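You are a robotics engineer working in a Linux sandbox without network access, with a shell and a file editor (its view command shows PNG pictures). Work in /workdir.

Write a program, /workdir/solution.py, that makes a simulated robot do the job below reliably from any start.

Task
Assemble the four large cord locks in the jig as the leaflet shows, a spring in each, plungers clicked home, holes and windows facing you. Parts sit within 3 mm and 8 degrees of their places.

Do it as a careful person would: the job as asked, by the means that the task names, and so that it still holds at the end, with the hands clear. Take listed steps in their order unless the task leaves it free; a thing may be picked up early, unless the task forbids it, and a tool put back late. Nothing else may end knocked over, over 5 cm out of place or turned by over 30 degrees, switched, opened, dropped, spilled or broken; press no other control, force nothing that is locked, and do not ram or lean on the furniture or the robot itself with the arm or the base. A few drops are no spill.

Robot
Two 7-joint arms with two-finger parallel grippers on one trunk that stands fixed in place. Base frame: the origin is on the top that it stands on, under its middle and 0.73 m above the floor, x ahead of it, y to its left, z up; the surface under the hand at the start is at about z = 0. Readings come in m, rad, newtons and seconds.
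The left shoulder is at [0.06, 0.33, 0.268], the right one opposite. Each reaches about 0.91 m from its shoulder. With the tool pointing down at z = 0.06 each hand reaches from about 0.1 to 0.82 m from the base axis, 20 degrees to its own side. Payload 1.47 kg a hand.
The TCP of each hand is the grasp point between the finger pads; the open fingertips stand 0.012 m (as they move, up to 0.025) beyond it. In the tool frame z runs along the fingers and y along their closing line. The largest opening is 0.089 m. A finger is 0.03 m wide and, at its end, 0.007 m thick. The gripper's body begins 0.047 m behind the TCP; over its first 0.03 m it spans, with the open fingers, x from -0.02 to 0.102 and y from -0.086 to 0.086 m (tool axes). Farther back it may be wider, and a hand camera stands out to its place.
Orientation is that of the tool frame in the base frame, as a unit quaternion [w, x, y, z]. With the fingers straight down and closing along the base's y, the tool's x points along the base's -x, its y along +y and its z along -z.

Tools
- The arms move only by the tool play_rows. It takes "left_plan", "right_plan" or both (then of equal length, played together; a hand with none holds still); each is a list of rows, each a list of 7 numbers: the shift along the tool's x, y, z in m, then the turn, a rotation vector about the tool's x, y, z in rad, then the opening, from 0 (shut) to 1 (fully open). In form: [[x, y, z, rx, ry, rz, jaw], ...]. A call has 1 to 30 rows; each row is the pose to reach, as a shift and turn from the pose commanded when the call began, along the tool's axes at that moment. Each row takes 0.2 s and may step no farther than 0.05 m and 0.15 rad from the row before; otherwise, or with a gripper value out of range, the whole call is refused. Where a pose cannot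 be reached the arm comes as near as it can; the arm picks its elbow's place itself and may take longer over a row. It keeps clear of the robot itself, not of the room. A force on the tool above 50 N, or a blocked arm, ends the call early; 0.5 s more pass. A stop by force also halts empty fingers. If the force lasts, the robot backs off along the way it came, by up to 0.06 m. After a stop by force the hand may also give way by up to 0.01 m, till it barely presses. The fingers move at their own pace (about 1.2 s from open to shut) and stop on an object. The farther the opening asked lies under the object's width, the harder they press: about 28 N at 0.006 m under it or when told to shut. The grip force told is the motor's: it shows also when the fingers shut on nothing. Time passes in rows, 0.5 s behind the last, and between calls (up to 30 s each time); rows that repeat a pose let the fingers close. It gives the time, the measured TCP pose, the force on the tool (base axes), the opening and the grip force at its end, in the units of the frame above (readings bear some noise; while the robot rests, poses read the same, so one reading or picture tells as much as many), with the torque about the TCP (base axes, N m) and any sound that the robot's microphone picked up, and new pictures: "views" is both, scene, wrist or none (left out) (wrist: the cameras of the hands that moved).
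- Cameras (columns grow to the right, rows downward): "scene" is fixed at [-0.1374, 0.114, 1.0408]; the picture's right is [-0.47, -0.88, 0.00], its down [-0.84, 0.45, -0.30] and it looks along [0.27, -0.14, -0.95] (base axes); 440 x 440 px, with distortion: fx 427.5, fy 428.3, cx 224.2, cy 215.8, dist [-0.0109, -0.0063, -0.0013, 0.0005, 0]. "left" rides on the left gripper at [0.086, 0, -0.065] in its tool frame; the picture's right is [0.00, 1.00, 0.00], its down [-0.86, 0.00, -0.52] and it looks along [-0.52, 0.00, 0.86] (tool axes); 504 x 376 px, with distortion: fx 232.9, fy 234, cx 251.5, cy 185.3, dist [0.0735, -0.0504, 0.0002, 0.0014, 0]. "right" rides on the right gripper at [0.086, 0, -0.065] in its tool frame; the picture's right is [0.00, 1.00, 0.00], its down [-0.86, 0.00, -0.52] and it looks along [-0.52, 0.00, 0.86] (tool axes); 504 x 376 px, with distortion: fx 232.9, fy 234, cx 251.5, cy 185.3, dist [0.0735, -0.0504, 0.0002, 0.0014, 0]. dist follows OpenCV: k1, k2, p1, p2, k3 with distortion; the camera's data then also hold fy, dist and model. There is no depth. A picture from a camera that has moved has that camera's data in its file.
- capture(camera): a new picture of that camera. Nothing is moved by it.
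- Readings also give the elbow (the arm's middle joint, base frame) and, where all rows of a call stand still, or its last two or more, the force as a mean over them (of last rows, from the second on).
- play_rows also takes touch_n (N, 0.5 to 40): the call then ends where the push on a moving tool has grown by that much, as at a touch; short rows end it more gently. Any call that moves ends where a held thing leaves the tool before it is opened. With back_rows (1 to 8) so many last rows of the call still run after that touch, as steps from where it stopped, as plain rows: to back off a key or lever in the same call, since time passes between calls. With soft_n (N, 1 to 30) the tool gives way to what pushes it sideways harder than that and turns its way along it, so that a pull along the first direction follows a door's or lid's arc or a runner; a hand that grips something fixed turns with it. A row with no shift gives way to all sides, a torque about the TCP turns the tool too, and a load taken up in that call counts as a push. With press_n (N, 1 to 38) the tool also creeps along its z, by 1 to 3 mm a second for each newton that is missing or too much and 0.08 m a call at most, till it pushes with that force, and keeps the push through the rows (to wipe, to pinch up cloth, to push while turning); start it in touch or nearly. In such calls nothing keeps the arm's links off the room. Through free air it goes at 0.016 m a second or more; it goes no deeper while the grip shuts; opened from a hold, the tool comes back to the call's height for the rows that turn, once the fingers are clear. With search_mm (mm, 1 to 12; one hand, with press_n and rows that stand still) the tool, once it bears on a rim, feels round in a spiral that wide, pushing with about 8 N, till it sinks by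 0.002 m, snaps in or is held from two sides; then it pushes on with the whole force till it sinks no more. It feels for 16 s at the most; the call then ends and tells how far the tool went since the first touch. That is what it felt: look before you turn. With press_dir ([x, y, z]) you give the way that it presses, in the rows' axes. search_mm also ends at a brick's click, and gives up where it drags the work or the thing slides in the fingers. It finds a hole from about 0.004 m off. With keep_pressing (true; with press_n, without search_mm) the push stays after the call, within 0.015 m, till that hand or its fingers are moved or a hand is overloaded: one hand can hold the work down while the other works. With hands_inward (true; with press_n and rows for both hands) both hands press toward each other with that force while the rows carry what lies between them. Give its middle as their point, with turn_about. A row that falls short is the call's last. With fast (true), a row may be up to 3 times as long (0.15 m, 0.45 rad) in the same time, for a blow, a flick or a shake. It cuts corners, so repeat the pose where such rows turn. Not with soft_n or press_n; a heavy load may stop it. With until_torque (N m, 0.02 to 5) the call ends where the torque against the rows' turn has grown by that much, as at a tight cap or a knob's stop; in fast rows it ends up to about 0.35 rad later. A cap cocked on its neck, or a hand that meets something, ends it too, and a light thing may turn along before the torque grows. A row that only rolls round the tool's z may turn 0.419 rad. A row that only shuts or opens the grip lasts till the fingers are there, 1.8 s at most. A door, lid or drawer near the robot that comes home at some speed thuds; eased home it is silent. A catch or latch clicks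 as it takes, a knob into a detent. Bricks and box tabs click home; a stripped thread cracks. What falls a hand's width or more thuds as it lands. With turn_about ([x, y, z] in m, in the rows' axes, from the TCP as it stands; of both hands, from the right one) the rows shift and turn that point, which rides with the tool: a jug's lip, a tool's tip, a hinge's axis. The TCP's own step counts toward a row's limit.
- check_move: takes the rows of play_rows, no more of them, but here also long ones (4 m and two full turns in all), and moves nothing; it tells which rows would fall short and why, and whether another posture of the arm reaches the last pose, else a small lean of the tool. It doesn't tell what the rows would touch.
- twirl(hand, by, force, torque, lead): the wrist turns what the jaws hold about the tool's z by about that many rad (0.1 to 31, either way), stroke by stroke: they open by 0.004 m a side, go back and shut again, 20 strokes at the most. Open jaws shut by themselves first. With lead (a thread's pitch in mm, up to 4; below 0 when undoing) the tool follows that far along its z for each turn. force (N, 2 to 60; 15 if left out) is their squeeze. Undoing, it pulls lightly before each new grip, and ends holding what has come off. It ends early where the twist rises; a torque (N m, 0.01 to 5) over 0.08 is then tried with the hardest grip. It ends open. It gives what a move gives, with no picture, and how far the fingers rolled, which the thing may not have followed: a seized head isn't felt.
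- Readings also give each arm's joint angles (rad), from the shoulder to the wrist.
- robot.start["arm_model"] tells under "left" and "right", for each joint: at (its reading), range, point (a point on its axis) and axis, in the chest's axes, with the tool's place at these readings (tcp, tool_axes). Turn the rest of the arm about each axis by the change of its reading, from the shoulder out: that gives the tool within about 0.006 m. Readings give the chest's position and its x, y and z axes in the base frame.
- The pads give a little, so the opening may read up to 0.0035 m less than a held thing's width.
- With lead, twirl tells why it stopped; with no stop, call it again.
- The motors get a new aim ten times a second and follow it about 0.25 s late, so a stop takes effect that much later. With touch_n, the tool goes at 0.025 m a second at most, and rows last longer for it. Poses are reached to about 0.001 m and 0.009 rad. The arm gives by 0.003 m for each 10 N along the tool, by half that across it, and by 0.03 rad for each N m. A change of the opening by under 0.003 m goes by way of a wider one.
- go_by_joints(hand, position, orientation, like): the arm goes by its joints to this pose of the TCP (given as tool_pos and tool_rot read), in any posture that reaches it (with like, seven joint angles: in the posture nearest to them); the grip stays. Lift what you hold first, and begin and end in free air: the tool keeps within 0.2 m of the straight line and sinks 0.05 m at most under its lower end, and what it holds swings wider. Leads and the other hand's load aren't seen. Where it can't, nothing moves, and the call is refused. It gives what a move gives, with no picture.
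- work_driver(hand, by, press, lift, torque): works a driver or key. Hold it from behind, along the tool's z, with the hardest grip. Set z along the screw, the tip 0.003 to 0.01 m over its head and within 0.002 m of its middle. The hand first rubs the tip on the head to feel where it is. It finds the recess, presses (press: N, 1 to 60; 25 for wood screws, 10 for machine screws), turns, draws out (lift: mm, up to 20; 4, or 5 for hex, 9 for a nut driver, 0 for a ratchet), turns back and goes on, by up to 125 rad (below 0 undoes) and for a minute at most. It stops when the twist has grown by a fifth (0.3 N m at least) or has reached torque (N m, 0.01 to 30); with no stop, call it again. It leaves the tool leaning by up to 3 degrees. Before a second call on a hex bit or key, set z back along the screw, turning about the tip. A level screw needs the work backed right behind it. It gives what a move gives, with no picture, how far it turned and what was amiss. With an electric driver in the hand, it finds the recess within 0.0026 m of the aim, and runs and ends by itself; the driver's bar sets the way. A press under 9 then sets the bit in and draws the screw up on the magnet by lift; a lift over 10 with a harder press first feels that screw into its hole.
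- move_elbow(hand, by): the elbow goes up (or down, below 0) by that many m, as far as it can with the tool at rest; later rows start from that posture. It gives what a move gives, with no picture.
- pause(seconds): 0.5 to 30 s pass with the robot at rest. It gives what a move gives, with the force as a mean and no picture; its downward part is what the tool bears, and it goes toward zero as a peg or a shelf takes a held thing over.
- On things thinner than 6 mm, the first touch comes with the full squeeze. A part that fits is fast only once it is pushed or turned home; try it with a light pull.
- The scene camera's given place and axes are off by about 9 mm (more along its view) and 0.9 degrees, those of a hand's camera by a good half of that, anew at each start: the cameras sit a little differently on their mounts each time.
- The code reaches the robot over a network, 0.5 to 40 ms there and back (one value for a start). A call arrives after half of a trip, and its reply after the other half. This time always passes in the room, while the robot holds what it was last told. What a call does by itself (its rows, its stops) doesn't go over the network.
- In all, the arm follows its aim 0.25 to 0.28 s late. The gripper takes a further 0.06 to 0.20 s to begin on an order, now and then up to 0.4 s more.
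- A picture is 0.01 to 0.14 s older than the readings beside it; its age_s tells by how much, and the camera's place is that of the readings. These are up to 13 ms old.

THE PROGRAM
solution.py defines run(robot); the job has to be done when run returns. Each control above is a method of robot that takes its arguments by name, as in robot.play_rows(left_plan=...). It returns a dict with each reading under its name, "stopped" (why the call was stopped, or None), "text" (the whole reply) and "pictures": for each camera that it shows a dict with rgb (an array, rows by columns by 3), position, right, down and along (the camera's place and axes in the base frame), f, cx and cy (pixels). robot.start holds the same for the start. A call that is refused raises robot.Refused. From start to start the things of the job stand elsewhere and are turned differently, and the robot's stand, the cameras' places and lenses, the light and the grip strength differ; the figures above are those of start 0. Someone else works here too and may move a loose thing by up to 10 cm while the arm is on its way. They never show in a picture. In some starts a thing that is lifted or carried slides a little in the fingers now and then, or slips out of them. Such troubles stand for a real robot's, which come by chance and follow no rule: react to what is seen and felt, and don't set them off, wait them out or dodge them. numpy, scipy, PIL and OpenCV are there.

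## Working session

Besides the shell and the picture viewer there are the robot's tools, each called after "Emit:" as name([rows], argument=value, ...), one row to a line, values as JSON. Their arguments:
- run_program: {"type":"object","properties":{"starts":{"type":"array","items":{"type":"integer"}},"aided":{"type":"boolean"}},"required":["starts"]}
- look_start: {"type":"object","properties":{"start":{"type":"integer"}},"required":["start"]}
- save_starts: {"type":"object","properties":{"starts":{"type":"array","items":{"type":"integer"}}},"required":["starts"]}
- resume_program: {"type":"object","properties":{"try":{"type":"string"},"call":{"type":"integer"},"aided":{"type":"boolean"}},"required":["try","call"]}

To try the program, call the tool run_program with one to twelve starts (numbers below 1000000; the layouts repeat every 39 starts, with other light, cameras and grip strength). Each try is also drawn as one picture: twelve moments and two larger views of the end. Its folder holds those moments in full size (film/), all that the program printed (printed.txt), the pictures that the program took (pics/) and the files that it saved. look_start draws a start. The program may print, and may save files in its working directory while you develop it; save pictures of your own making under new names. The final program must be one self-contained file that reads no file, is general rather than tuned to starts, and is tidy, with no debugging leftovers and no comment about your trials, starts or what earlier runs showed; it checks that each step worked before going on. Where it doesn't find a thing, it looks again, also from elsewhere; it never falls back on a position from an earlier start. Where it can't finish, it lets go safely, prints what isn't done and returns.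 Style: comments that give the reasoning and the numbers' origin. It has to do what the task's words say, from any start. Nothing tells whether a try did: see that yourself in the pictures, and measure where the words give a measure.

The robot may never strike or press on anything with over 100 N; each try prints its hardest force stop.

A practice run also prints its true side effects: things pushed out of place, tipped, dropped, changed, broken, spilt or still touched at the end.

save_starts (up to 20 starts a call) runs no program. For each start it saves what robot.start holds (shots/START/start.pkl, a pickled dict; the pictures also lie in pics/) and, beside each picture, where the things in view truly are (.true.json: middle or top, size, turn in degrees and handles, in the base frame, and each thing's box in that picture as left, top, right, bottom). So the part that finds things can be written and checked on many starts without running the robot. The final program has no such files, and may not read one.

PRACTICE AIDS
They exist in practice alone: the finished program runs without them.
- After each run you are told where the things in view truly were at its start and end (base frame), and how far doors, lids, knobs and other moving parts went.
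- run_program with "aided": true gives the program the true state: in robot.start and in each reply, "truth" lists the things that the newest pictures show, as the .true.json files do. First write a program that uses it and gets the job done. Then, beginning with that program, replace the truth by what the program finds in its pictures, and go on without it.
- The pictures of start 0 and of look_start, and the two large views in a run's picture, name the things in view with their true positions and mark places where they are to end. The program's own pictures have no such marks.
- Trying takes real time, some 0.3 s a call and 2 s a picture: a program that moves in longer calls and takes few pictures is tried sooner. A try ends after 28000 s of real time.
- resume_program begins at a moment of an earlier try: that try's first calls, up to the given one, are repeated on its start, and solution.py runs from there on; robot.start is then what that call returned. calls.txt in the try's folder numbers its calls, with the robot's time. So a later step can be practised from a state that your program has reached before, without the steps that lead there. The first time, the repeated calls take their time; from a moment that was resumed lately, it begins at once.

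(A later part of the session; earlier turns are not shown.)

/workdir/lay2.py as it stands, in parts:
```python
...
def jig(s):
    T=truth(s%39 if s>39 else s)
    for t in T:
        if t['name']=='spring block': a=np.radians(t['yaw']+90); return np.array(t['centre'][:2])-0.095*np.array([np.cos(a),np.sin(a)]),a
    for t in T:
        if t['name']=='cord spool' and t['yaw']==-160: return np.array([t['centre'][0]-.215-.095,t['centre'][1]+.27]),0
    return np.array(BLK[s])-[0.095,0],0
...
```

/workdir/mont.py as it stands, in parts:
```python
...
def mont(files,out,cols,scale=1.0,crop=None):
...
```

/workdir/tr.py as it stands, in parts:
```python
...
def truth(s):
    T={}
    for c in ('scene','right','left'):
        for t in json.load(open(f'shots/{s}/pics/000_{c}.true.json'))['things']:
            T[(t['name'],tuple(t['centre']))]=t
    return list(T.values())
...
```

```bash
cd /workdir && cat base.py ex.py off.py t3.py t4.py tr.py lay2.py mont.py
```

```text
import numpy as np, cv2, pickle, time
from scipy.spatial.transform import Rotation as Rot
np.set_printoptions(suppress=True,precision=4,linewidth=200)
def quat2R(q): return Rot.from_quat([q[1],q[2],q[3],q[0]]).as_matrix()
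def R2quat(R):
    q=Rot.from_matrix(R).as_quat(); return [float(q[3]),float(q[0]),float(q[1]),float(q[2])]
def Rz(a): return Rot.from_rotvec([0,0,a]).as_matrix()
def Ry(a): return Rot.from_rotvec([0,a,0]).as_matrix()
def Rx(a): return Rot.from_rotvec([a,0,0]).as_matrix()
DOWN=np.diag([-1.,1,-1])
def down(yaw=0,pitch=0): return Rz(np.radians(yaw))@Ry(-np.radians(pitch))@DOWN
class Bot:
    def __init__(s,robot):
        s.r=robot; s.last=dict(robot.start); s.jaw={h:min(1,robot.start[h+'_opening']/0.0888) for h in('left','right')}; s.log=[]
        s.cmd={h:s.pose(h) for h in s.jaw}
    def pose(s,h): return np.array(s.last[h+'_tool_pos']),quat2R(s.last[h+'_tool_rot'])
    def up(s,rep):
        s.last.update(rep); return rep
    def show(s,h,tag,rep):
        p,R=s.cmd[h]; p1,R1=s.pose(h)
        extra={k:(v[:60] if k=='stopped' else v) for k,v in rep.items() if not k.startswith(('left','right','chest','stopped in','stops so')) and k not in('text','t','truth','pictures') and v}
        print(tag,h[0],p1,'e',np.round((p1-p)*1000,1),np.round(np.degrees(Rot.from_matrix(R1@R.T).as_rotvec()),1),'F',rep[h+'_wrist_force'],'o',rep[h+'_opening'],rep[h+'_grip_force'],'t',rep['t'],extra or '')
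    def go(s,h,p=None,R=None,jaw=None,step=0.045,hold=0,quiet=False,ease=False,**kw):
        p0,R0=s.cmd[h]
        if R is None: R=R0
        if p is None: p=p0
        p=np.array(p,float)
        if jaw is not None: s.jaw[h]=jaw
        d=R0.T@(p-p0); w=Rot.from_matrix(R0.T@R).as_rotvec()
        n=int(max(1,np.ceil(np.linalg.norm(d)/step),np.ceil(np.linalg.norm(w)/0.14)))
        if n+hold>30:
            s.go(h,p0+R0@d/2,R0@Rot.from_rotvec(w/2).as_matrix(),step=step,**kw); return s.go(h,p,R,step=step,hold=hold,**kw)
        fr=[(k+1)/n for k in range(n)]
        if ease and n<24: fr=fr[:-1]+[1-q/n for q in(0.45,0.18,0.06,0.015,0)]
        rows=[[*map(float,d*f),*map(float,w*f),s.jaw[h]] for f in fr]
        rows+=[rows[-1]]*hold
        rep=s.up(s.r.play_rows(**{h+'_plan':rows},**kw))
        s.cmd[h]=(p,R)
        if not quiet: s.show(h,'go',rep)
        if rep['stopped'] or 'press_n' in kw: s.cmd[h]=s.pose(h)
        return rep
    def pause(s,h,t=0.5):
        rep=s.up(s.r.pause(seconds=t)); s.show(h,'pause',rep); return rep
    def snap(s,cam,tag=''):
        rep=s.r.capture(camera=cam); s.log.append((tag,cam,{k:v for k,v in {**s.last,**rep}.items()})); return rep
    def save(s): pickle.dump(s.log,open('log.pkl','wb'))
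    def look(s,h,tgt,yaw,elev,dist,pitch,tag=''):
        R=down(yaw,pitch); a=np.radians(yaw); e=np.radians(elev)
        cam=np.array(tgt)+dist*np.array([-np.cos(a)*np.cos(e),-np.sin(a)*np.cos(e),np.sin(e)])
        s.go(h,cam-R@[0.086,0,-0.065],R,hold=4); return s.snap(h,tag)
    def fine(s,h,p,R=None,tol=0.0003,n=4,**kw):
        p=np.array(p,float); s.go(h,p,R,ease=True,quiet=True,**kw); E=[]
        for k in range(n+1):
            e=s.pose(h)[0]-p; E.append(np.round(e*1000,1).tolist())
            if np.abs(e).max()<=tol or k==n: break
            s.go(h,s.cmd[h][0]-e,quiet=True,hold=1)
        print('fine',p,E,np.round(np.degrees(Rot.from_matrix(s.pose(h)[1]@s.cmd[h][1].T).as_rotvec()),1))
    def tr(s,rep,near,name='lock '):
        for t in rep.get('truth',[]):
            if name in t['name'] and np.linalg.norm(np.subtract(t['centre'][:2],near[:2]))<0.03: print('   T',t['name'],t['centre'],t['yaw'],t['tilt'],t['foot_top_z'])
def run(robot):
    b=Bot(robot); O=0.0888
    def chk(h,pts,tag):
        p0,R0=b.cmd[h]; rows=[]
        for p,y in pts: rows.append([*map(float,R0.T@(np.array(p)-p0)),0,0,float(-np.radians(y)),0.4])
        t=time.time(); r=robot.check_move(**{h+'_plan':rows}); print('--',tag,round(time.time()-t,2),{k:v for k,v in r.items() if k not in('text','truth')}); 
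    chk('right',[([0.26,0.07,0.1],0),([0.26,0.07,0.05],0)],'ok')
    chk('right',[([0.26,0.07,0.1],0),([0.26,0.07,0.1],60),([0.26,0.07,0.1],90),([0.26,0.07,0.1],120)],'yaw+')
    chk('right',[([0.26,0.07,0.1],0)]+[([0.26,0.07,0.1],-y) for y in range(60,361,60)],'yaw-')
    chk('right',[([0.26,0.07,0.1],0),([0.4,0.4,0.1],0),([0.4,0.4,0.03],0)],'far')
    for y in(0,-90,-180,-270):
        chk('right',[([0.26,-0.1,0.1],y/2),([0.2,-0.15,0.1],y),([0.128,-0.235,0.1],y),([0.128,-0.235,0.035],y)],'near base %d'%y)
    for y in(0,-90,-180,-270):
        chk('right',[([0.26,0.0,0.1],y/2),([0.2,0.07,0.1],y),([0.104,0.074,0.1],y),([0.104,0.074,0.035],y)],'pole %d'%y)
    for y in(0,-90,-180,-270):
        chk('right',[([0.26,0.0,0.1],y/2),([0.2,0.1,0.1],y),([0.123,0.195,0.1],y),([0.123,0.195,0.035],y)],'left base %d'%y)
    for h in('left','right'):
        for j in(1,0.5,0.16,0):
            b.go(h,jaw=j,hold=5,quiet=True); b.snap(h,'fing')
    b.save()
from base import *
from mont import mont
from scipy.optimize import least_squares
from scipy import ndimage as ndi
M0=np.array([[0,1,0],[-0.8562,0,-0.5167],[-0.5167,0,0.8562]]).T
class V:
    def __init__(s,r,c,cal=np.zeros(6)):
        s.p=r['pictures'][c]; s.rgb=s.p['rgb']; s.tp=np.array(r[c+'_tool_pos']); s.tR=quat2R(r[c+'_tool_rot'])
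        s.K=np.array([[s.p['f'],0,s.p['cx']],[0,s.p['fy'],s.p['cy']],[0,0,1]]); s.d=np.array(s.p['dist'],float); s.set(cal)
    def set(s,cal):
        R=np.array([s.p['right'],s.p['down'],s.p['along']]).T
        u,_,vt=np.linalg.svd(R); R=u@vt
        s.C=s.p['position']+R@cal[:3]; s.R=R@Rot.from_rotvec(cal[3:]).as_matrix()
    def proj(s,X):
        q=(np.asarray(X,float)-s.C)@s.R; x=q[...,0]/q[...,2]; y=q[...,1]/q[...,2]; r2=x*x+y*y; k1,k2,p1,p2,k3=s.d
        g=1+k1*r2+k2*r2*r2
        return np.stack([s.K[0,0]*(x*g+2*p1*x*y+p2*(r2+2*x*x))+s.K[0,2],s.K[1,1]*(y*g+p1*(r2+2*y*y)+2*p2*x*y)+s.K[1,2]],-1)
    def ray(s,uv):
        n=cv2.undistortPoints(np.asarray(uv,float).reshape(-1,1,2),s.K,s.d).reshape(-1,2)
        return np.c_[n,np.ones(len(n))]@s.R.T
    def onz(s,uv,z):
        d=s.ray(uv); return s.C+d*((z-s.C[2])/d[:,2])[:,None]
    def samp(s,X):
        uv=s.proj(X).astype('f4'); return cv2.remap(s.rgb,uv[...,0],uv[...,1],cv2.INTER_CUBIC)
    def ortho(s,c,z,wx,wy,res):
        x=c[0]-np.arange(-wx,wx,res); y=c[1]-np.arange(-wy,wy,res)
        X=np.stack(np.broadcast_arrays(x[:,None],y[None],z),-1); return s.samp(X)
def virt(v,c,half,n=600,gamma=0.6):
    c=np.array(c,float); w=c-v.C; w/=np.linalg.norm(w); r=np.cross(w,[0,0,1.]); r/=np.linalg.norm(r); u=np.cross(r,w)
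    g=np.linspace(-half,half,n); X=c+g[None,:,None]*r-g[:,None,None]*u
    im=(255*(v.samp(X)/255.)**gamma).astype('uint8')[...,::-1].copy()
    def draw(P,col=(0,0,255)):
        d=P-v.C; d=d*(((c-v.C)@w)/(d@w))[:,None]+v.C-c
        for a,b in zip((d@r/half+1)*(n-1)/2,(1-d@u/half)*(n-1)/2): cv2.circle(im,(int(round(a)),int(round(b))),1,col,-1)
    return im,draw
def circ(c,r,a=(1,0,0),b=(0,1,0),n=40):
    t=np.linspace(0,2*np.pi,n,endpoint=False)[:,None]; return np.array(c)+r*(np.cos(t)*np.array(a)+np.sin(t)*np.array(b))
def sil(v,c,r):
    w=np.array(c)-v.C; D=np.linalg.norm(w); w/=D; a=np.cross(w,[0,0,1.]); a/=np.linalg.norm(a); b=np.cross(a,w)
    return circ(c-w*r*r/D,r*np.sqrt(1-r*r/D/D),a,b,60)
exec(open('src/a_geometry.py').read()); exec(open('src/b_camera.py').read())
import pickle
from scipy.optimize import least_squares
np.set_printoptions(suppress=True,precision=4,linewidth=200)
print(MOUNT_AXES.T)
L=sum([pickle.load(open(f'runs/{r}_start0/log.pkl','rb')) for r in('005','004','006')],[])
Vs=[View(r['pictures'][c],opening=r[c+'_opening']) for t,c,r in L if c=='right']
def box_sil(v,c,yaw,size):
    P=[];T=[];h=np.array(size)/2;R=turn(yaw*UP); cam=(v.place-c)@R
    for ax in range(3):
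        a,b=[i for i in range(3) if i!=ax]
        for sa,sb in itertools.product((-1,1),(-1,1)):
            if (sa*cam[a]>h[a])!=(sb*cam[b]>h[b]):
                for t in np.arange(-h[ax]+0.003,h[ax]-0.002,0.003):
                    p=np.zeros(3);p[ax]=t;p[a]=sa*h[a];p[b]=sb*h[b];P.append(p);T.append(np.eye(3)[ax])
    return np.array(P),np.array(T)
x=np.r_[np.load('cal0.npy'),0.36,0.07,0,0,0]
for w in(4,2.5,2):
    obs=[]
    for v in Vs:
        v.set_mount(x); c=np.array([x[6],x[7],0.006+x[10]]); P,T=box_sil(v,c,x[8],(0.03,0.136,0.012)); R=turn(x[8]*UP)
        px=v.project(P@R.T+c); t=unit(v.project((P+T*1e-4)@R.T+c)-px); n=t[:,::-1]*[1,-1]; n*=np.sign(((px-v.project(c))*n).sum(1))[:,None]
        s=np.arange(-w-1,w+1.01,0.25); col=v.read(px[:,None]+s[None,:,None]*n[:,None]); Y=col[...,1]-col[...,2]
        g=Y[:,:-4]-Y[:,4:]; k=g.argmax(1); ok=v.in_frame(px,8)&(Y[:,0]>30)&(Y[:,-1]<15)&(col[:,-1,1]>50)&(k>0)&(k<g.shape[1]-1)
        gg=np.maximum(g-0.4*g.max(1,keepdims=True),0); off=(gg*s[2:-2]).sum(1)/(gg.sum(1)+1e-9)
        if ok.sum()>30: obs.append((v,P[ok],(px+off[:,None]*n)[ok],n[ok]))
    def res(x):
        o=[]
        for v,P,q,n in obs:
            v.set_mount(x); o.append(((v.project(P@turn(x[8]*UP).T+[x[6],x[7],0.006+x[10]])-q)*n).sum(1)+x[9])
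        return np.concatenate(o)
    s=least_squares(res,x,x_scale=1e-3,loss='cauchy',f_scale=0.5); x=s.x; print(len(obs),x,np.median(abs(s.fun)))
for v,P,q,n in obs:
    v.set_mount(x); r=((v.project(P@turn(x[8]*UP).T+[x[6],x[7],0.006+x[10]])-q)*n).sum(1)+x[9]
    d=np.linalg.lstsq(n,r,rcond=None)[0]; print(Vs.index(v),np.degrees(yaw_and_pitch(v.tool_axes)).round(),np.linalg.norm(v.place-[.36,.07,0]).round(2),d.round(2),np.std(r-n@d).round(2))
np.save('cal0.npy',x[:6])
print('--- with intrinsics')
F0=Vs[0].focal.copy(); C0=Vs[0].centre.copy(); D0=Vs[0].distortion.copy()
for mode in range(5):
    def res2(y):
        for v in Vs:
            v.focal=F0*(1+y[11]*(mode>=1)); v.centre=C0+y[12:14]*1000*(mode>=2); v.distortion=D0+np.array([y[14],y[15],0,0,0])*(mode>=3)
        return res(y[:11])
    s=least_squares(res2,np.r_[x,0,0,0,0,0],x_scale=1e-3,loss='cauchy',f_scale=0.5); print(mode,s.x,s.cost)
    if mode==3: break
for v,P,q,n in obs:
    y=s.x; res2(y); r=((v.project(P@turn(y[8]*UP).T+[y[6],y[7],0.006+y[10]])-q)*n).sum(1)+y[9]
    d=np.linalg.lstsq(n,r,rcond=None)[0]; print(Vs.index(v),d.round(1),end=';')
exec(open('src/a_geometry.py').read()); exec(open('src/b_camera.py').read())
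import pickle
from mont import mont
from scipy.optimize import least_squares
np.set_printoptions(suppress=True,precision=4,linewidth=200)
L=sum([pickle.load(open(f'runs/{r}_start0/log.pkl','rb')) for r in('004','006','007')],[])
cal=np.load('cal0.npy')
Vs=[View(r['pictures'][c],cal,opening=r[c+'_opening']) for t,c,r in L if c=='right']
Vs=[v for v in Vs if 0.012<v.opening<0.089]; print([v.opening for v in Vs])
def tip(o): return 0.012+0.055*(np.sqrt(1-(o/.11-.1625)**2)-.7643)
def segs(g):
    a,p1,zt,c,p2,d,b,y0,zp=g
    return [((a,2.7,zt),(a,p1-0.8,zt)),((a,p1,zt-1.5),(a,p1,zt-10)),((c,p2,-d-1.5),(c,p2,-d-13)),((-b,y0,-35),(-b,y0,-5)),((-11,y0,zp),(11,y0,zp)),((c,p1+2.5,-d),(c,p2-0.7,-d))][::1]
def pts(v,g):
    P=[];T=[];K=[]
    for side in(1,-1):
        for k,(A,B) in enumerate(segs(g)):
            if k==5 and v.opening>0.03: continue
            if k==2 and v.opening>0.05: continue
            A=np.array(A,float);B=np.array(B,float);n=[4,8,12,16,10,3][k]
            for t in np.linspace(0,1,n):
                P.append(((A+t*(B-A))*MM+[0,v.opening/2,tip(v.opening)])*[1,side,1]); T.append(unit(B-A)*[1,side,1]*side*(-1 if k==4 and 0 else 1)); K.append(k)
    return np.array(P),np.array(T),np.array(K)
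g=np.array([16,7,0,8,12,16,15,0,-1.]); x=np.r_[g,0,0]
def draw():
  I=[]
  for v in [Vs[i] for i in(20,17,24,25)]:
    P,T,K=pts(v,x[:9]); px=v.project(v.from_tool(P+[0,x[10]*MM,0])); im=cv2.resize((255*(v.rgb[195:340,170:330,::-1]/255)**.5).astype('uint8'),None,fx=5.5,fy=5.5,interpolation=cv2.INTER_CUBIC)
    for p in (px-[170,195]+.5)*5.5-.5: cv2.circle(im,tuple(np.round(p).astype(int).tolist()),1,(0,0,255),-1)
    I.append(im)
  mont(I,'v/a.png',2)
for w in(4,3,2,2):
    obs=[]
    for v in Vs:
        P,T,K=pts(v,x[:9]); P=P+[0,x[10]*MM,0]; px=v.project(v.from_tool(P)); t=unit(v.project(v.from_tool(P+T*1e-4))-px); n=t[:,::-1]*[1,-1]
        s=np.arange(-w-1,w+1.01,0.25); Y=v.read(px[:,None]+s[None,:,None]*n[:,None]).mean(-1)
        if w==4 and v is Vs[24]: print([(k,(Y[K==k,-1]-Y[K==k,0]).mean().round()) for k in range(6)])
        sg=np.sign((Y[:,-1]-Y[:,0])); Y=Y*sg[:,None]
        gr=Y[:,4:]-Y[:,:-4]; gg=np.maximum(gr-0.4*gr.max(1,keepdims=True),0); off=(gg*s[2:-2]).sum(1)/(gg.sum(1)+1e-9); ok=gr.max(1)>20
        obs.append((v,ok,px+off[:,None]*n,n*sg[:,None]))
    def res(x):
        o=[(((v.project(v.from_tool(pts(v,x[:9])[0]+[0,x[10]*MM,0]))-q)*n).sum(1)+x[9])[ok] for v,ok,q,n in obs]
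        return np.concatenate(o+[(x[:9]-g)*0.3])
    s=least_squares(res,x,loss='cauchy',f_scale=0.3,max_nfev=8); x=s.x; print(x,np.median(abs(s.fun)))
draw()
import json,sys
def truth(s):
    T={}
    for c in ('scene','right','left'):
        for t in json.load(open(f'shots/{s}/pics/000_{c}.true.json'))['things']:
            T[(t['name'],tuple(t['centre']))]=t
    return list(T.values())
if __name__=='__main__':
  for s in sys.argv[1:]:
    print('==',s)
    for t in sorted(truth(s),key=lambda t:t['name']):
        if 'carton' in t['name']: continue
        print('  ',t['name'],t['centre'],t['size'],t['yaw'],t['tilt'],{k:v for k,v in t.items() if k not in('name','centre','size','yaw','tilt','foot_top_z','box')} or '')
from tr import truth
import pickle,numpy as np
BLK={11:(0.36,0.07),32:(0.41,0.12),33:(0.41,0.12)}
def jig(s):
    T=truth(s%39 if s>39 else s)
    for t in T:
        if t['name']=='spring block': a=np.radians(t['yaw']+90); return np.array(t['centre'][:2])-0.095*np.array([np.cos(a),np.sin(a)]),a
    for t in T:
        if t['name']=='cord spool' and t['yaw']==-160: return np.array([t['centre'][0]-.215-.095,t['centre'][1]+.27]),0
    return np.array(BLK[s])-[0.095,0],0
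if __name__=='__main__':
  A=[]
  for s in range(39):
    c,a=jig(s); R=np.array([[np.cos(a),np.sin(a)],[-np.sin(a),np.cos(a)]]); out=[]
    for t in truth(s):
        if 'lock ' in t['name'] and 'leaflet' not in t['name']:
            p=np.array(t['centre'][:2]); q=R@(p-c); A.append((t['name'][-5:],*q))
            dl,dr,dp=[np.linalg.norm(p-b) for b in([.06,.33],[.06,-.33],[0,0])]
            dj=np.hypot(max(abs(q[0])-.028,0),max(abs(q[1])-.108,0))-t['size'][0]/2
            if min(dl,dr)<0.2 or dp<0.13 or min(dl,dr)>0.65: out.append(f"{t['name'][-5:]}{p} L{dl:.3f} R{dr:.3f} P{dp:.2f}")
            if dj<0.006: out.append(f"{t['name'][-5:]} jiggap {dj*1000:.0f}")
    print(s,c.round(3),'; '.join(out))
  for n in('shell','unger','pring'):
    Q=np.array([a[1:] for a in A if a[0]==n]); print(n,len(Q),Q.min(0),Q.max(0))
import sys,cv2,numpy as np
def mont(files,out,cols,scale=1.0,crop=None):
    ims=[]
    for f in files:
        im=cv2.imread(f) if isinstance(f,str) else f
        if crop: im=im[crop[1]:crop[3],crop[0]:crop[2]]
        im=cv2.resize(im,None,fx=scale,fy=scale,interpolation=cv2.INTER_CUBIC)
        if isinstance(f,str): cv2.putText(im,f[-26:],(3,12),0,0.4,(0,255,255),1)
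        ims.append(im)
    h=max(i.shape[0] for i in ims); w=max(i.shape[1] for i in ims)
    rows=(len(ims)+cols-1)//cols
    M=np.zeros((rows*h,cols*w,3),np.uint8)
    for k,i in enumerate(ims): M[k//cols*h:k//cols*h+i.shape[0],k%cols*w:k%cols*w+i.shape[1]]=i
    cv2.imwrite(out,M)
if __name__=='__main__':
    mont(sys.argv[4:],sys.argv[1],int(sys.argv[2]),float(sys.argv[3]))
```

```bash
cd /workdir && ls runs v | head -80 && ls runs/006_start0 && python -c "
import pickle
for r in ('004','005','006','007'):
    L=pickle.load(open(f'runs/{r}_start0/log.pkl','rb'))
    print(r,[(i,t,c) for i,(t,c,x) in enumerate(L)])
" && python tr.py 0 && python lay2.py
```

```text
runs:
002_start1
004_start0
005_start0
006_start0
007_start0

v:
a.png
b.png
c.png
d.png
calls.txt
film
film.png
log.pkl
pics
printed.txt
solution.py
004 [(0, '', 'right'), (1, '', 'right'), (2, '', 'right'), (3, '', 'right'), (4, '', 'right'), (5, '', 'right'), (6, '', 'right'), (7, '', 'right'), (8, '', 'right'), (9, '', 'right'), (10, '', 'right'), (11, '', 'right'), (12, '', 'right'), (13, '', 'right'), (14, '', 'right'), (15, '', 'right'), (16, '', 'right'), (17, '', 'right'), (18, '', 'right'), (19, '', 'right'), (20, '', 'right')]
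005 [(0, 'jig', 'right'), (1, 'jig', 'right'), (2, 'jig', 'right'), (3, 'jig', 'right'), (4, 'jig', 'right'), (5, 'jig', 'right'), (6, 'jig', 'right'), (7, 'shell', 'right'), (8, 'shell', 'right'), (9, 'shell', 'right'), (10, 'pl', 'right'), (11, 'pl', 'right'), (12, 'pl', 'right'), (13, 'pl', 'right'), (14, 'sp', 'right')]
006 [(0, 'pre', 'right'), (1, 'at', 'right'), (2, 'held', 'right'), (3, 'held', 'right'), (4, 'in', 'right'), (5, 'rel', 'right'), (6, 'rel', 'right'), (7, 'at', 'right'), (8, 'grip', 'right'), (9, 'held', 'right'), (10, 'held', 'right'), (11, 'in', 'right'), (12, 'rel', 'right'), (13, 'top', 'right'), (14, 'at', 'right'), (15, 'grip', 'right'), (16, 'held', 'right'), (17, 'held', 'right'), (18, 'in', 'right'), (19, 'rel', 'right'), (20, 'rel', 'right'), (21, 'rel', 'right')]
007 [(0, 'fing', 'left'), (1, 'fing', 'left'), (2, 'fing', 'left'), (3, 'fing', 'left'), (4, 'fing', 'right'), (5, 'fing', 'right'), (6, 'fing', 'right'), (7, 'fing', 'right')]
== 0
   cord lock leaflet [0.55, 0.067, 0.133] [0.42, 0.193, 0.265] -88.0 0 
   cord spool [0.575, -0.2, 0.038] [0.058, 0.058, 0.075] -160.0 0 
   large lock plunger [0.351, -0.046, 0.01] [0.014, 0.014, 0.019] 6.0 0 
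   large lock plunger [0.128, -0.235, 0.01] [0.014, 0.014, 0.019] -15.0 0 
   large lock plunger [0.222, 0.06, 0.01] [0.014, 0.014, 0.019] -4.0 0 
   large lock plunger [0.467, -0.182, 0.01] [0.014, 0.014, 0.019] 71.0 0 
   large lock shell [0.104, 0.074, 0.011] [0.027, 0.027, 0.022] 163.0 0 
   large lock shell [0.387, 0.218, 0.011] [0.027, 0.027, 0.022] 64.0 0 
   large lock shell [0.123, 0.195, 0.011] [0.027, 0.027, 0.022] 102.0 0 
   large lock shell [0.215, 0.179, 0.011] [0.027, 0.027, 0.022] -106.0 0 
   lock spring [0.212, -0.13, 0.007] [0.007, 0.007, 0.014] 121.0 0 
   spring block [0.36, 0.07, 0.006] [0.136, 0.03, 0.012] -90.0 0 
0 [0.265 0.07 ] shell[0.104 0.074] L0.260 R0.406 P0.13; shell[0.123 0.195] L0.149 R0.529 P0.23; unger[ 0.128 -0.235] L0.569 R0.117 P0.27
1 [0.315 0.12 ] shell[0.138 0.266] L0.101 R0.601 P0.30; shell[0.227 0.271] L0.177 R0.624 P0.35; shell[0.216 0.368] L0.161 R0.715 P0.43
2 [0.315 0.12 ] shell[0.175 0.318] L0.116 R0.658 P0.36; shell jiggap 4; shell[0.159 0.199] L0.164 R0.538 P0.25; unger jiggap 5
3 [0.315 0.42 ] unger jiggap 3
4 [0.315 0.42 ] unger[0.162 0.314] L0.103 R0.652 P0.35
5 [0.265 0.07 ] shell[0.108 0.072] L0.262 R0.405 P0.13; unger jiggap 3
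6 [0.315 0.12 ] shell[0.232 0.28 ] L0.179 R0.634 P0.36; unger jiggap 2
7 [0.315 0.37 ] shell[0.217 0.4  ] L0.172 R0.747 P0.46; unger[0.16  0.208] L0.158 R0.547 P0.26
8 [0.265 0.07 ] shell[0.17  0.234] L0.146 R0.575 P0.29; unger[ 0.096 -0.048] L0.380 R0.284 P0.11; unger[ 0.139 -0.22 ] L0.556 R0.135 P0.26
9 [0.315 0.22 ] unger[0.205 0.35 ] L0.146 R0.695 P0.41
10 [0.265 0.07 ] shell[0.21  0.368] L0.155 R0.714 P0.42
11 [0.265 0.07 ] shell[0.05  0.227] L0.103 R0.557 P0.23; unger[ 0.214 -0.255] L0.605 R0.171 P0.33; unger[ 0.154 -0.156] L0.495 R0.198 P0.22
12 [0.265 0.07 ] shell[0.065 0.216] L0.114 R0.546 P0.23; shell[0.08  0.133] L0.198 R0.463 P0.16; unger jiggap 4; unger jiggap 6
13 [0.215 0.47 ] unger[0.167 0.228] L0.148 R0.568 P0.28; unger[0.068 0.172] L0.158 R0.502 P0.18; unger[0.222 0.28 ] L0.170 R0.631 P0.36
14 [0.315 0.42 ] unger[0.25  0.286] L0.195 R0.645 P0.38; unger[0.209 0.208] L0.193 R0.558 P0.29
15 [0.265 0.37 ] shell[0.179 0.403] L0.140 R0.743 P0.44; shell[0.206 0.315] L0.147 R0.661 P0.38; shell[0.088 0.413] L0.088 R0.744 P0.42; pring[0.227 0.405] L0.183 R0.754 P0.46; unger[0.182 0.256] L0.143 R0.599 P0.31
16 [0.265 0.07 ] unger jiggap 1
17 [0.265 0.07 ] shell[0.201 0.239] L0.168 R0.586 P0.31; shell[0.206 0.303] L0.148 R0.650 P0.37; pring[0.203 0.191] L0.199 R0.540 P0.28; shell[0.231 0.401] L0.185 R0.751 P0.46
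18 [0.265 0.07 ] pring[0.258 0.357] L0.200 R0.715 P0.44; shell jiggap 2; unger[ 0.188 -0.2  ] L0.545 R0.182 P0.27
19 [0.265 0.07 ] shell[0.207 0.334] L0.147 R0.680 P0.39; shell[0.223 0.232] L0.190 R0.585 P0.32
20 [0.315 0.12 ] unger[0.143 0.184] L0.168 R0.521 P0.23
21 [0.265 0.32 ] pring jiggap 5; unger[0.194 0.384] L0.144 R0.726 P0.43; unger[0.203 0.312] L0.144 R0.658 P0.37
22 [ 0.428 -0.449] 
23 [0.315 0.37 ] shell jiggap 1; pring[0.254 0.354] L0.195 R0.711 P0.44; shell[0.22  0.448] L0.199 R0.794 P0.50; pring[0.17 0.2 ] L0.170 R0.541 P0.26; unger[0.226 0.295] L0.170 R0.647 P0.37
24 [0.315 0.37 ] shell[0.245 0.386] L0.193 R0.740 P0.46; unger[0.158 0.328] L0.098 R0.665 P0.36; unger jiggap 5
25 [0.265 0.42 ] shell[0.215 0.434] L0.187 R0.780 P0.48
26 [0.315 0.47 ] pring[0.197 0.296] L0.141 R0.641 P0.36; unger[0.119 0.4  ] L0.092 R0.732 P0.42; unger jiggap 1
27 [0.315 0.12 ] shell[0.209 0.246] L0.171 R0.595 P0.32
28 [0.315 0.12 ] pring jiggap 4; shell[0.188 0.21 ] L0.175 R0.555 P0.28
29 [0.315 0.12 ] shell[0.168 0.171] L0.192 R0.513 P0.24
30 [0.315 0.22 ] shell[0.235 0.418] L0.196 R0.768 P0.48; unger jiggap 3; unger[0.097 0.052] L0.280 R0.384 P0.11
31 [0.265 0.07 ] unger[ 0.103 -0.017] L0.350 R0.316 P0.10
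32 [0.315 0.12 ] unger jiggap -7
33 [0.315 0.12 ] pring[0.13  0.437] L0.128 R0.770 P0.46; unger[0.254 0.33 ] L0.194 R0.688 P0.42; unger[0.219 0.306] L0.161 R0.656 P0.38
34 [0.265 0.07 ] shell[0.206 0.2  ] L0.195 R0.550 P0.29; unger[ 0.091 -0.201] L0.532 R0.133 P0.22
35 [0.265 0.42 ] shell[0.119 0.485] L0.166 R0.817 P0.50; unger[0.21  0.329] L0.150 R0.676 P0.39
36 [0.315 0.12 ] shell jiggap 3; unger jiggap 3; unger[ 0.17  -0.229] L0.570 R0.149 P0.29
37 [0.265 0.07 ] pring[0.228 0.225] L0.198 R0.580 P0.32; pring jiggap 2; pring jiggap 3
38 [0.315 0.12 ] unger[0.121 0.014] L0.322 R0.349 P0.12; unger[0.128 0.179] L0.166 R0.514 P0.22
shell 151 [-0.21895541 -0.195     ] [0.195 0.471]
unger 156 [-0.2281478 -0.358    ] [0.202 0.21 ]
pring 75 [-0.185 -0.29 ] [0.16  0.431]
```

View /workdir/start0/pics/000_scene.png

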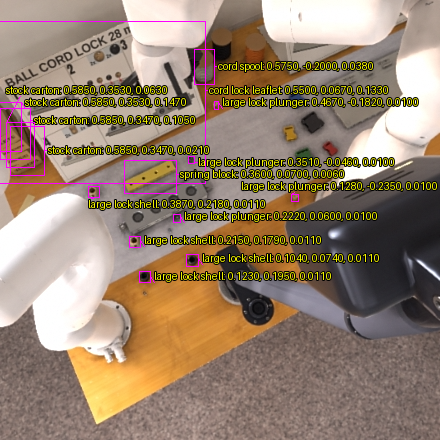

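```bash
cd /workdir && python -c "
import pickle,numpy as np,cv2
from mont import mont
L=pickle.load(open('runs/005_start0/log.pkl','rb'))
mont([L[i][2]['pictures']['right']['rgb'][...,::-1].copy() for i in (0,2,4,7,10,14)],'v/a.png',3)
L=pickle.load(open('runs/006_start0/log.pkl','rb'))
mont([L[i][2]['pictures']['right']['rgb'][...,::-1].copy() for i in (0,3,6,9,10,13,16,17,21)],'v/b.png',3)
L=pickle.load(open('runs/004_start0/log.pkl','rb'))
mont([L[i][2]['pictures']['right']['rgb'][...,::-1].copy() for i in range(0,21,2)][:9],'v/c.png',3)
"
```

```text
(no output)
```

View /workdir/v/a.png

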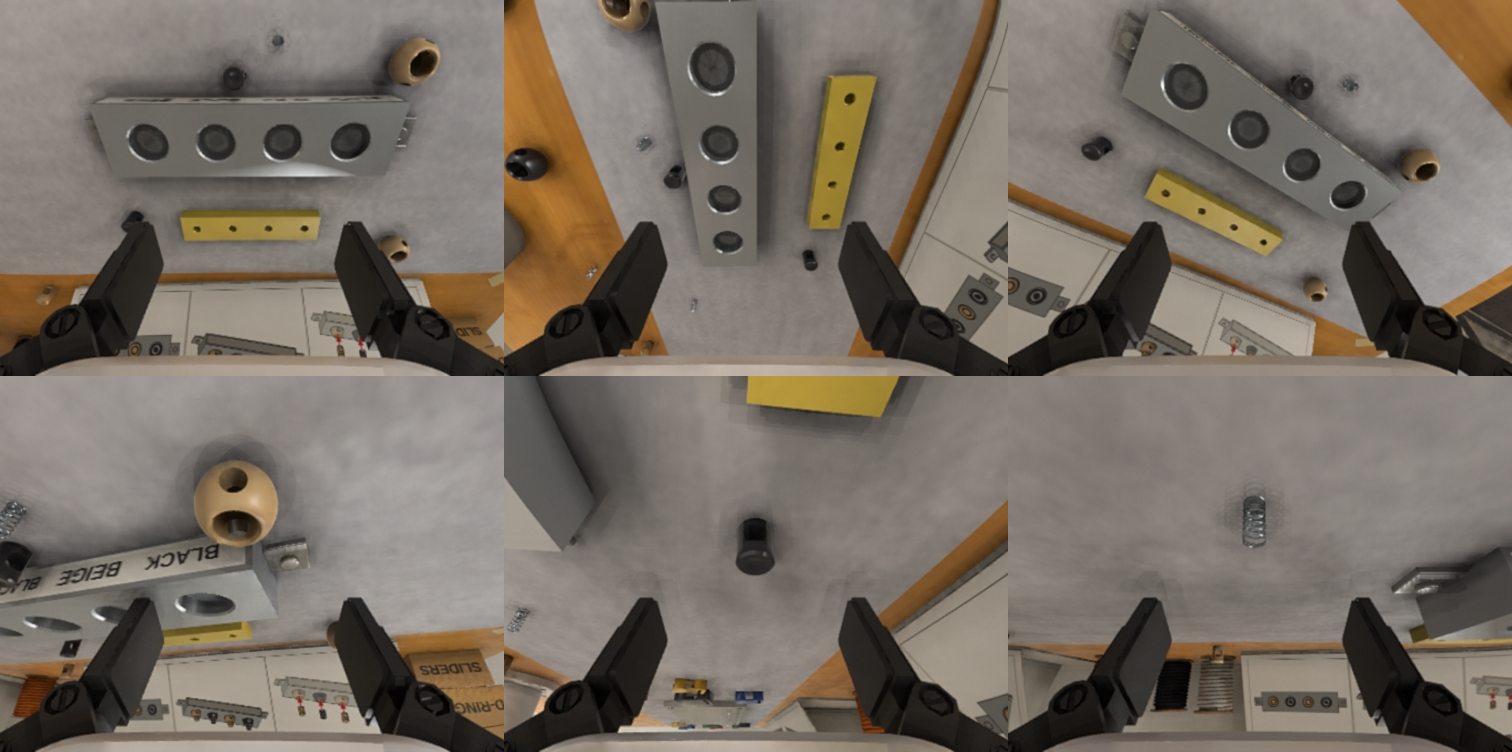

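View /workdir/v/b.png

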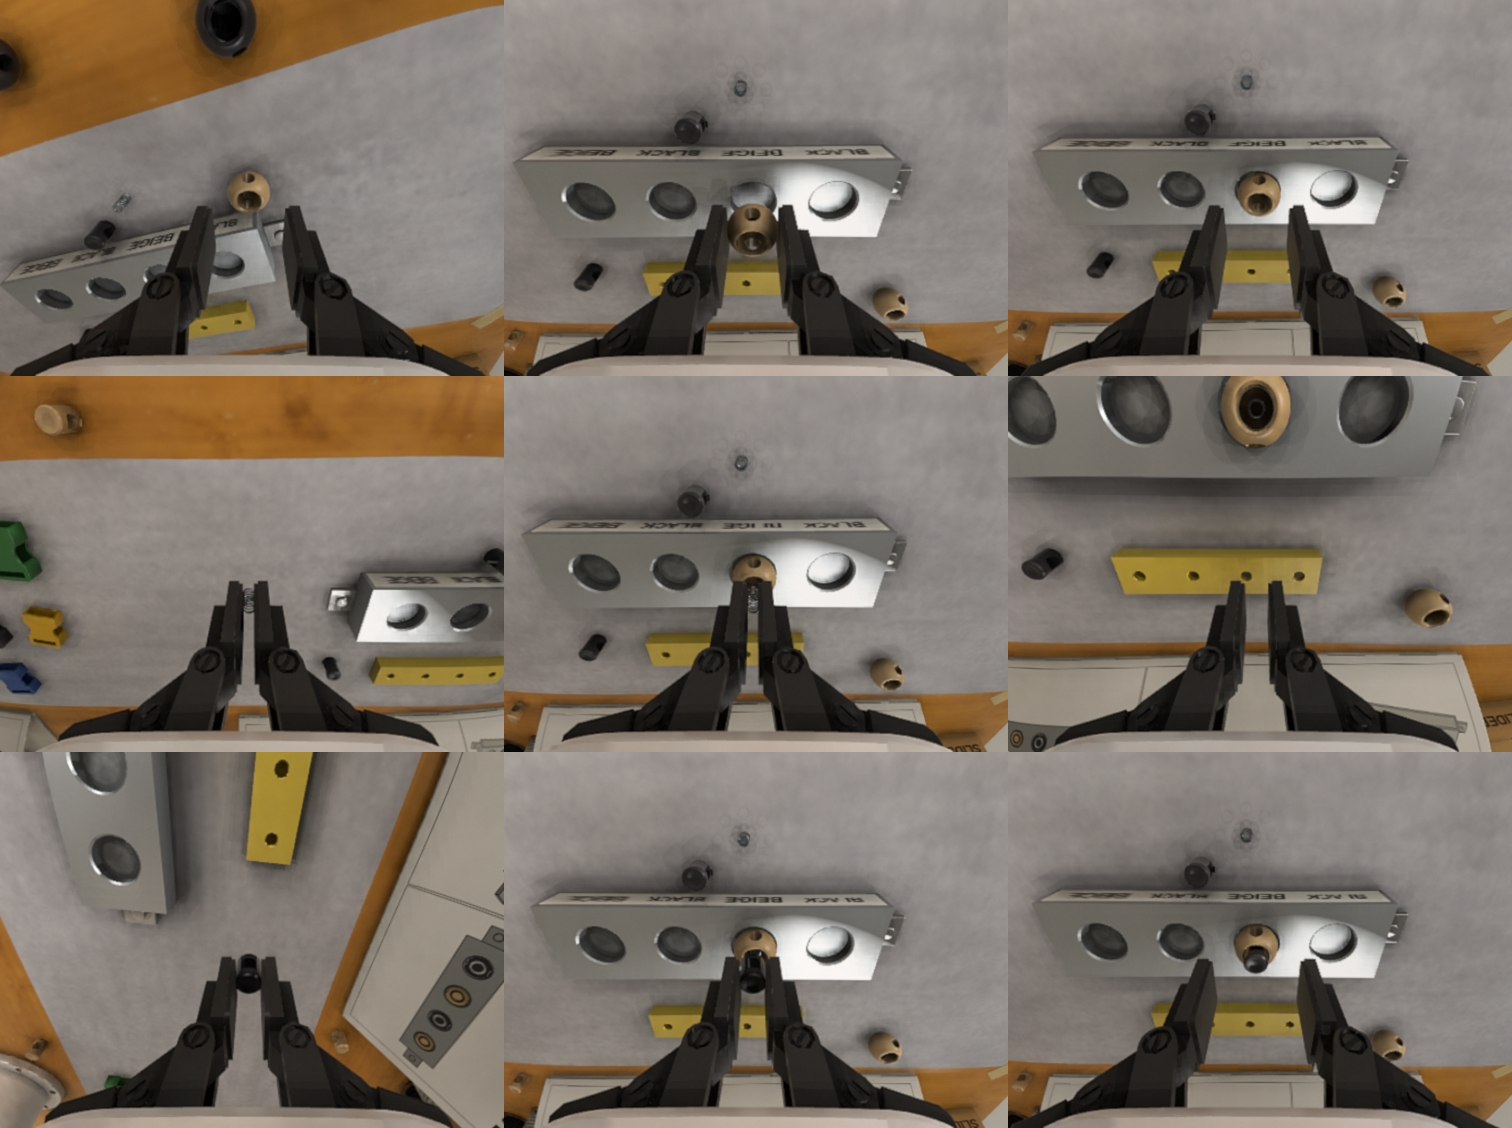

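View /workdir/v/c.png

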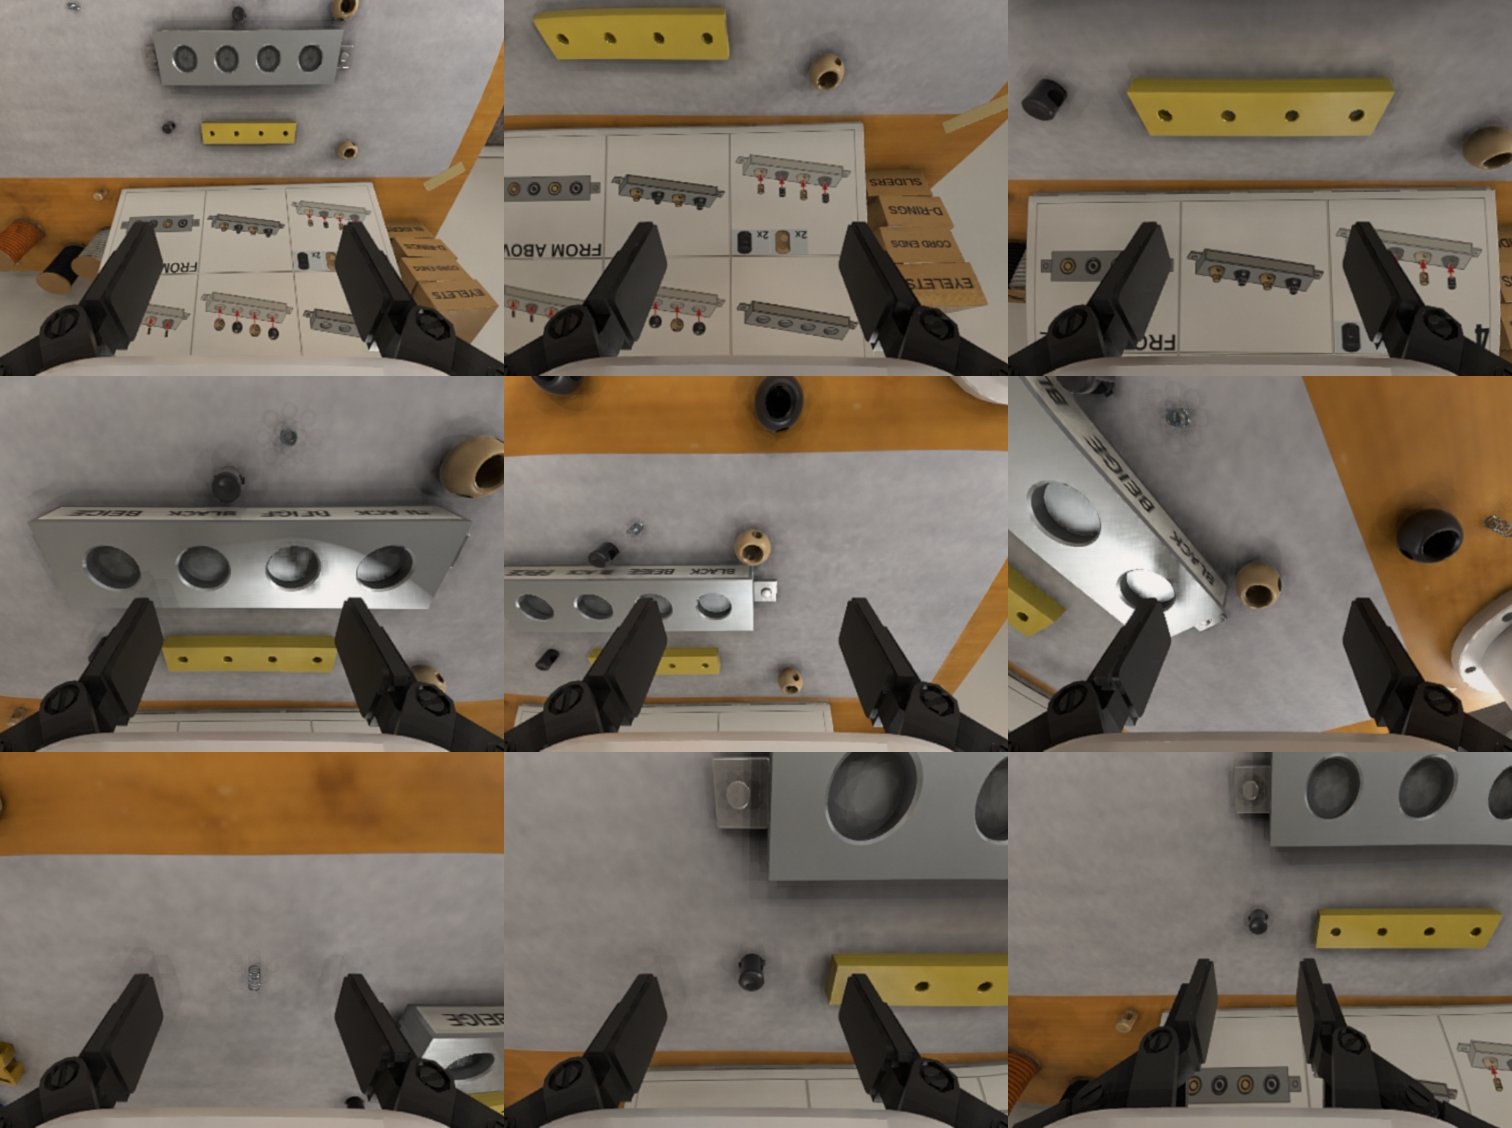

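```bash
cd /workdir && ls runs/006_start0/film runs/005_start0/film && python - <<'E'
from tr import truth
from lay2 import jig
import numpy as np
names=set()
G=[]
for s in range(39):
    T=truth(s); c,a=jig(s); R=np.array([[np.cos(a),np.sin(a)],[-np.sin(a),np.cos(a)]])
    for t in T:
        names.add(t['name'])
        if 'lock ' in t['name'] and 'leaflet' not in t['name']:
            for o in T:
                if o is t: continue
                d=np.subtract(t['centre'][:2],o['centre'][:2]); y=np.radians(o['yaw'])
                if 'lock ' in o['name'] and 'leaflet' not in o['name']: g=np.linalg.norm(d)-o['size'][0]/2
                else:
                    q=np.abs([d@[np.cos(y),np.sin(y)],d@[-np.sin(y),np.cos(y)]])-np.array(o['size'][:2])/2; g=np.linalg.norm(np.maximum(q,0))
                G.append((round((g-t['size'][0]/2)*1000),s,t['name'][-6:],o['name']))
print(names)
for n in names: print(n,sorted(g[:3] for g in G if g[3]==n)[:10])
import collections
D=collections.defaultdict(list)
for s in range(39):
    if s in(11,32,33): continue
    T=truth(s); c,a=jig(s); R=np.array([[np.cos(a),np.sin(a)],[-np.sin(a),np.cos(a)]])
    for t in T:
        if 'lock ' in t['name'] and 'leaflet' not in t['name']: continue
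        D[t['name']].append([*(R@(np.array(t['centre'][:2])-c)),t['centre'][2],*t['size'],(t['yaw']-np.degrees(a)+180)%360-180])
np.set_printoptions(suppress=True,precision=3,linewidth=200)
for k,v in D.items():
    v=np.array(v); print(k,len(v)); print(v.min(0)); print(v.max(0))
    if len(np.unique(v.round(3),axis=0))<12: print(np.unique(v.round(3),axis=0))
E
```

```text
runs/005_start0/film:
00_0s.png
01_6s.png
02_18s.png
03_24s.png
04_36s.png
05_44s.png
06_55s.png
07_63s.png
08_74s.png
09_80s.png
10_93s.png
11_97s.png

runs/006_start0/film:
00_0s.png
01_11s.png
02_23s.png
03_29s.png
04_40s.png
05_52s.png
06_64s.png
07_76s.png
08_89s.png
09_94s.png
10_105s.png
11_112s.png
{'lock spring', 'buckle leaflet', 'blue buckle body', 'large lock plunger', 'green buckle body', 'cord lock leaflet', 'spring block', 'black buckle body', 'large lock shell', 'red buckle body', 'cord spool', 'yellow buckle body', 'stock carton'}
lock spring [(23, 20, ' shell'), (24, 2, 'lunger'), (26, 16, ' shell'), (26, 36, 'lunger'), (27, 8, 'lunger'), (30, 14, 'spring'), (30, 14, 'spring'), (31, 15, ' shell'), (31, 17, ' shell'), (37, 32, 'spring')]
buckle leaflet [(219, 13, 'lunger'), (241, 25, 'lunger'), (303, 35, 'lunger'), (328, 25, 'lunger'), (329, 35, 'lunger'), (338, 13, 'lunger'), (346, 13, 'lunger'), (378, 35, ' shell'), (383, 13, 'lunger'), (395, 25, 'lunger')]
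blue buckle body [(85, 3, 'lunger'), (151, 4, 'lunger'), (152, 25, 'lunger'), (159, 13, 'lunger'), (172, 14, 'lunger'), (174, 26, 'lunger'), (184, 26, 'lunger'), (186, 32, 'lunger'), (187, 24, 'lunger'), (207, 15, 'spring')]
large lock plunger [(24, 2, 'spring'), (26, 36, 'spring'), (26, 37, ' shell'), (27, 8, 'spring'), (27, 38, 'lunger'), (27, 38, 'lunger'), (28, 33, 'lunger'), (28, 33, 'lunger'), (29, 5, 'lunger'), (29, 5, 'lunger')]
green buckle body [(96, 4, 'lunger'), (97, 30, 'lunger'), (105, 35, 'lunger'), (107, 13, 'lunger'), (118, 13, 'lunger'), (121, 3, 'lunger'), (125, 7, 'lunger'), (126, 3, 'lunger'), (162, 7, ' shell'), (165, 32, 'lunger')]
cord lock leaflet [(24, 1, 'lunger'), (24, 34, 'lunger'), (29, 0, 'lunger'), (29, 5, ' shell'), (31, 37, 'lunger'), (32, 17, 'spring'), (34, 9, 'lunger'), (34, 19, 'spring'), (35, 12, ' shell'), (35, 12, 'lunger')]
spring block [(15, 20, 'spring'), (19, 22, ' shell'), (22, 18, ' shell'), (23, 36, 'lunger'), (24, 2, 'spring'), (24, 34, ' shell'), (25, 5, 'lunger'), (25, 14, 'spring'), (27, 5, ' shell'), (27, 30, 'lunger')]
black buckle body [(89, 3, 'lunger'), (120, 25, 'lunger'), (128, 4, 'lunger'), (140, 26, 'lunger'), (156, 26, 'lunger'), (167, 13, 'lunger'), (172, 14, 'lunger'), (177, 35, 'lunger'), (185, 3, 'lunger'), (189, 7, 'lunger')]
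large lock shell [(23, 20, 'spring'), (26, 16, 'spring'), (26, 23, ' shell'), (26, 23, ' shell'), (26, 37, 'lunger'), (31, 15, 'spring'), (31, 17, 'spring'), (32, 18, 'lunger'), (32, 31, 'lunger'), (32, 31, 'lunger')]
red buckle body [(163, 3, 'lunger'), (207, 3, 'lunger'), (253, 22, 'lunger'), (254, 22, 'lunger'), (285, 3, 'lunger'), (321, 22, 'spring'), (370, 22, ' shell'), (415, 3, 'lunger'), (425, 22, 'lunger'), (450, 22, 'lunger')]
cord spool [(64, 0, 'lunger'), (112, 9, 'lunger'), (150, 24, 'lunger'), (162, 13, 'lunger'), (169, 31, 'lunger'), (170, 3, 'lunger'), (170, 9, 'spring'), (170, 31, 'lunger'), (181, 7, 'lunger'), (183, 4, 'lunger')]
yellow buckle body [(43, 3, 'lunger'), (57, 25, 'lunger'), (65, 4, 'lunger'), (81, 26, 'lunger'), (94, 26, 'lunger'), (112, 13, 'lunger'), (114, 14, 'lunger'), (116, 30, 'lunger'), (116, 35, 'lunger'), (121, 3, 'lunger')]
stock carton [(87, 34, ' shell'), (89, 34, ' shell'), (91, 34, ' shell'), (106, 21, ' shell'), (127, 11, ' shell'), (127, 11, ' shell'), (128, 11, ' shell'), (130, 11, ' shell'), (139, 20, ' shell'), (141, 12, ' shell')]
stock carton 76
[  0.32    0.276   0.021   0.08    0.1     0.042 -93.   ]
[  0.321   0.283   0.147   0.08    0.1     0.042 -85.   ]
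[[  0.32    0.277   0.021   0.08    0.1     0.042 -88.   ]
 [  0.32    0.277   0.105   0.08    0.1     0.042 -89.   ]
 [  0.32    0.283   0.063   0.08    0.1     0.042 -93.   ]
 [  0.32    0.283   0.147   0.08    0.1     0.042 -85.   ]
 [  0.321   0.276   0.105   0.08    0.1     0.042 -89.   ]]
cord lock leaflet 27
[  0.257  -0.007   0.133   0.42    0.193   0.265 -91.   ]
[  0.297   0.005   0.133   0.42    0.193   0.265 -88.   ]
spring block 23
[  0.095   0.      0.006   0.136   0.03    0.012 -90.   ]
[  0.095   0.      0.006   0.136   0.03    0.012 -90.   ]
[[  0.095   0.      0.006   0.136   0.03    0.012 -90.   ]]
cord spool 53
[   0.29    -0.425    0.038    0.058    0.058    0.075 -160.   ]
[  0.35   -0.27    0.038   0.058   0.058   0.075 -52.   ]
[[   0.29    -0.425    0.038    0.058    0.058    0.075  -52.   ]
 [   0.31    -0.27     0.038    0.058    0.058    0.075 -160.   ]
 [   0.35    -0.35     0.038    0.058    0.058    0.075 -104.   ]]
blue buckle body 11
[  0.111  -0.463   0.006   0.032   0.012   0.042 -84.   ]
[  0.111  -0.463   0.006   0.032   0.012   0.042 -84.   ]
[[  0.111  -0.463   0.006   0.032   0.012   0.042 -84.   ]]
yellow buckle body 14
[   0.029   -0.39     0.006    0.027    0.012    0.04  -104.   ]
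[   0.029   -0.39     0.006    0.027    0.012    0.04  -104.   ]
[[   0.029   -0.39     0.006    0.027    0.012    0.04  -104.   ]]
black buckle body 10
[  0.029  -0.462   0.007   0.045   0.013   0.048 -82.   ]
[  0.029  -0.462   0.007   0.045   0.013   0.048 -82.   ]
[[  0.029  -0.462   0.007   0.045   0.013   0.048 -82.   ]]
green buckle body 8
[ -0.052  -0.387   0.006   0.039   0.013   0.046 -95.   ]
[ -0.052  -0.387   0.006   0.039   0.013   0.046 -95.   ]
[[ -0.052  -0.387   0.006   0.039   0.013   0.046 -95.   ]]
red buckle body 2
[ -0.062  -0.462   0.006   0.023   0.011   0.038 -80.   ]
[ -0.061  -0.462   0.006   0.023   0.011   0.038 -80.   ]
[[ -0.062  -0.462   0.006   0.023   0.011   0.038 -80.   ]
 [ -0.061  -0.462   0.006   0.023   0.011   0.038 -80.   ]]
buckle leaflet 3
[  0.289  -0.7     0.133   0.42    0.193   0.265 -90.   ]
[  0.289  -0.7     0.133   0.42    0.193   0.265 -90.   ]
[[  0.289  -0.7     0.133   0.42    0.193   0.265 -90.   ]]
```

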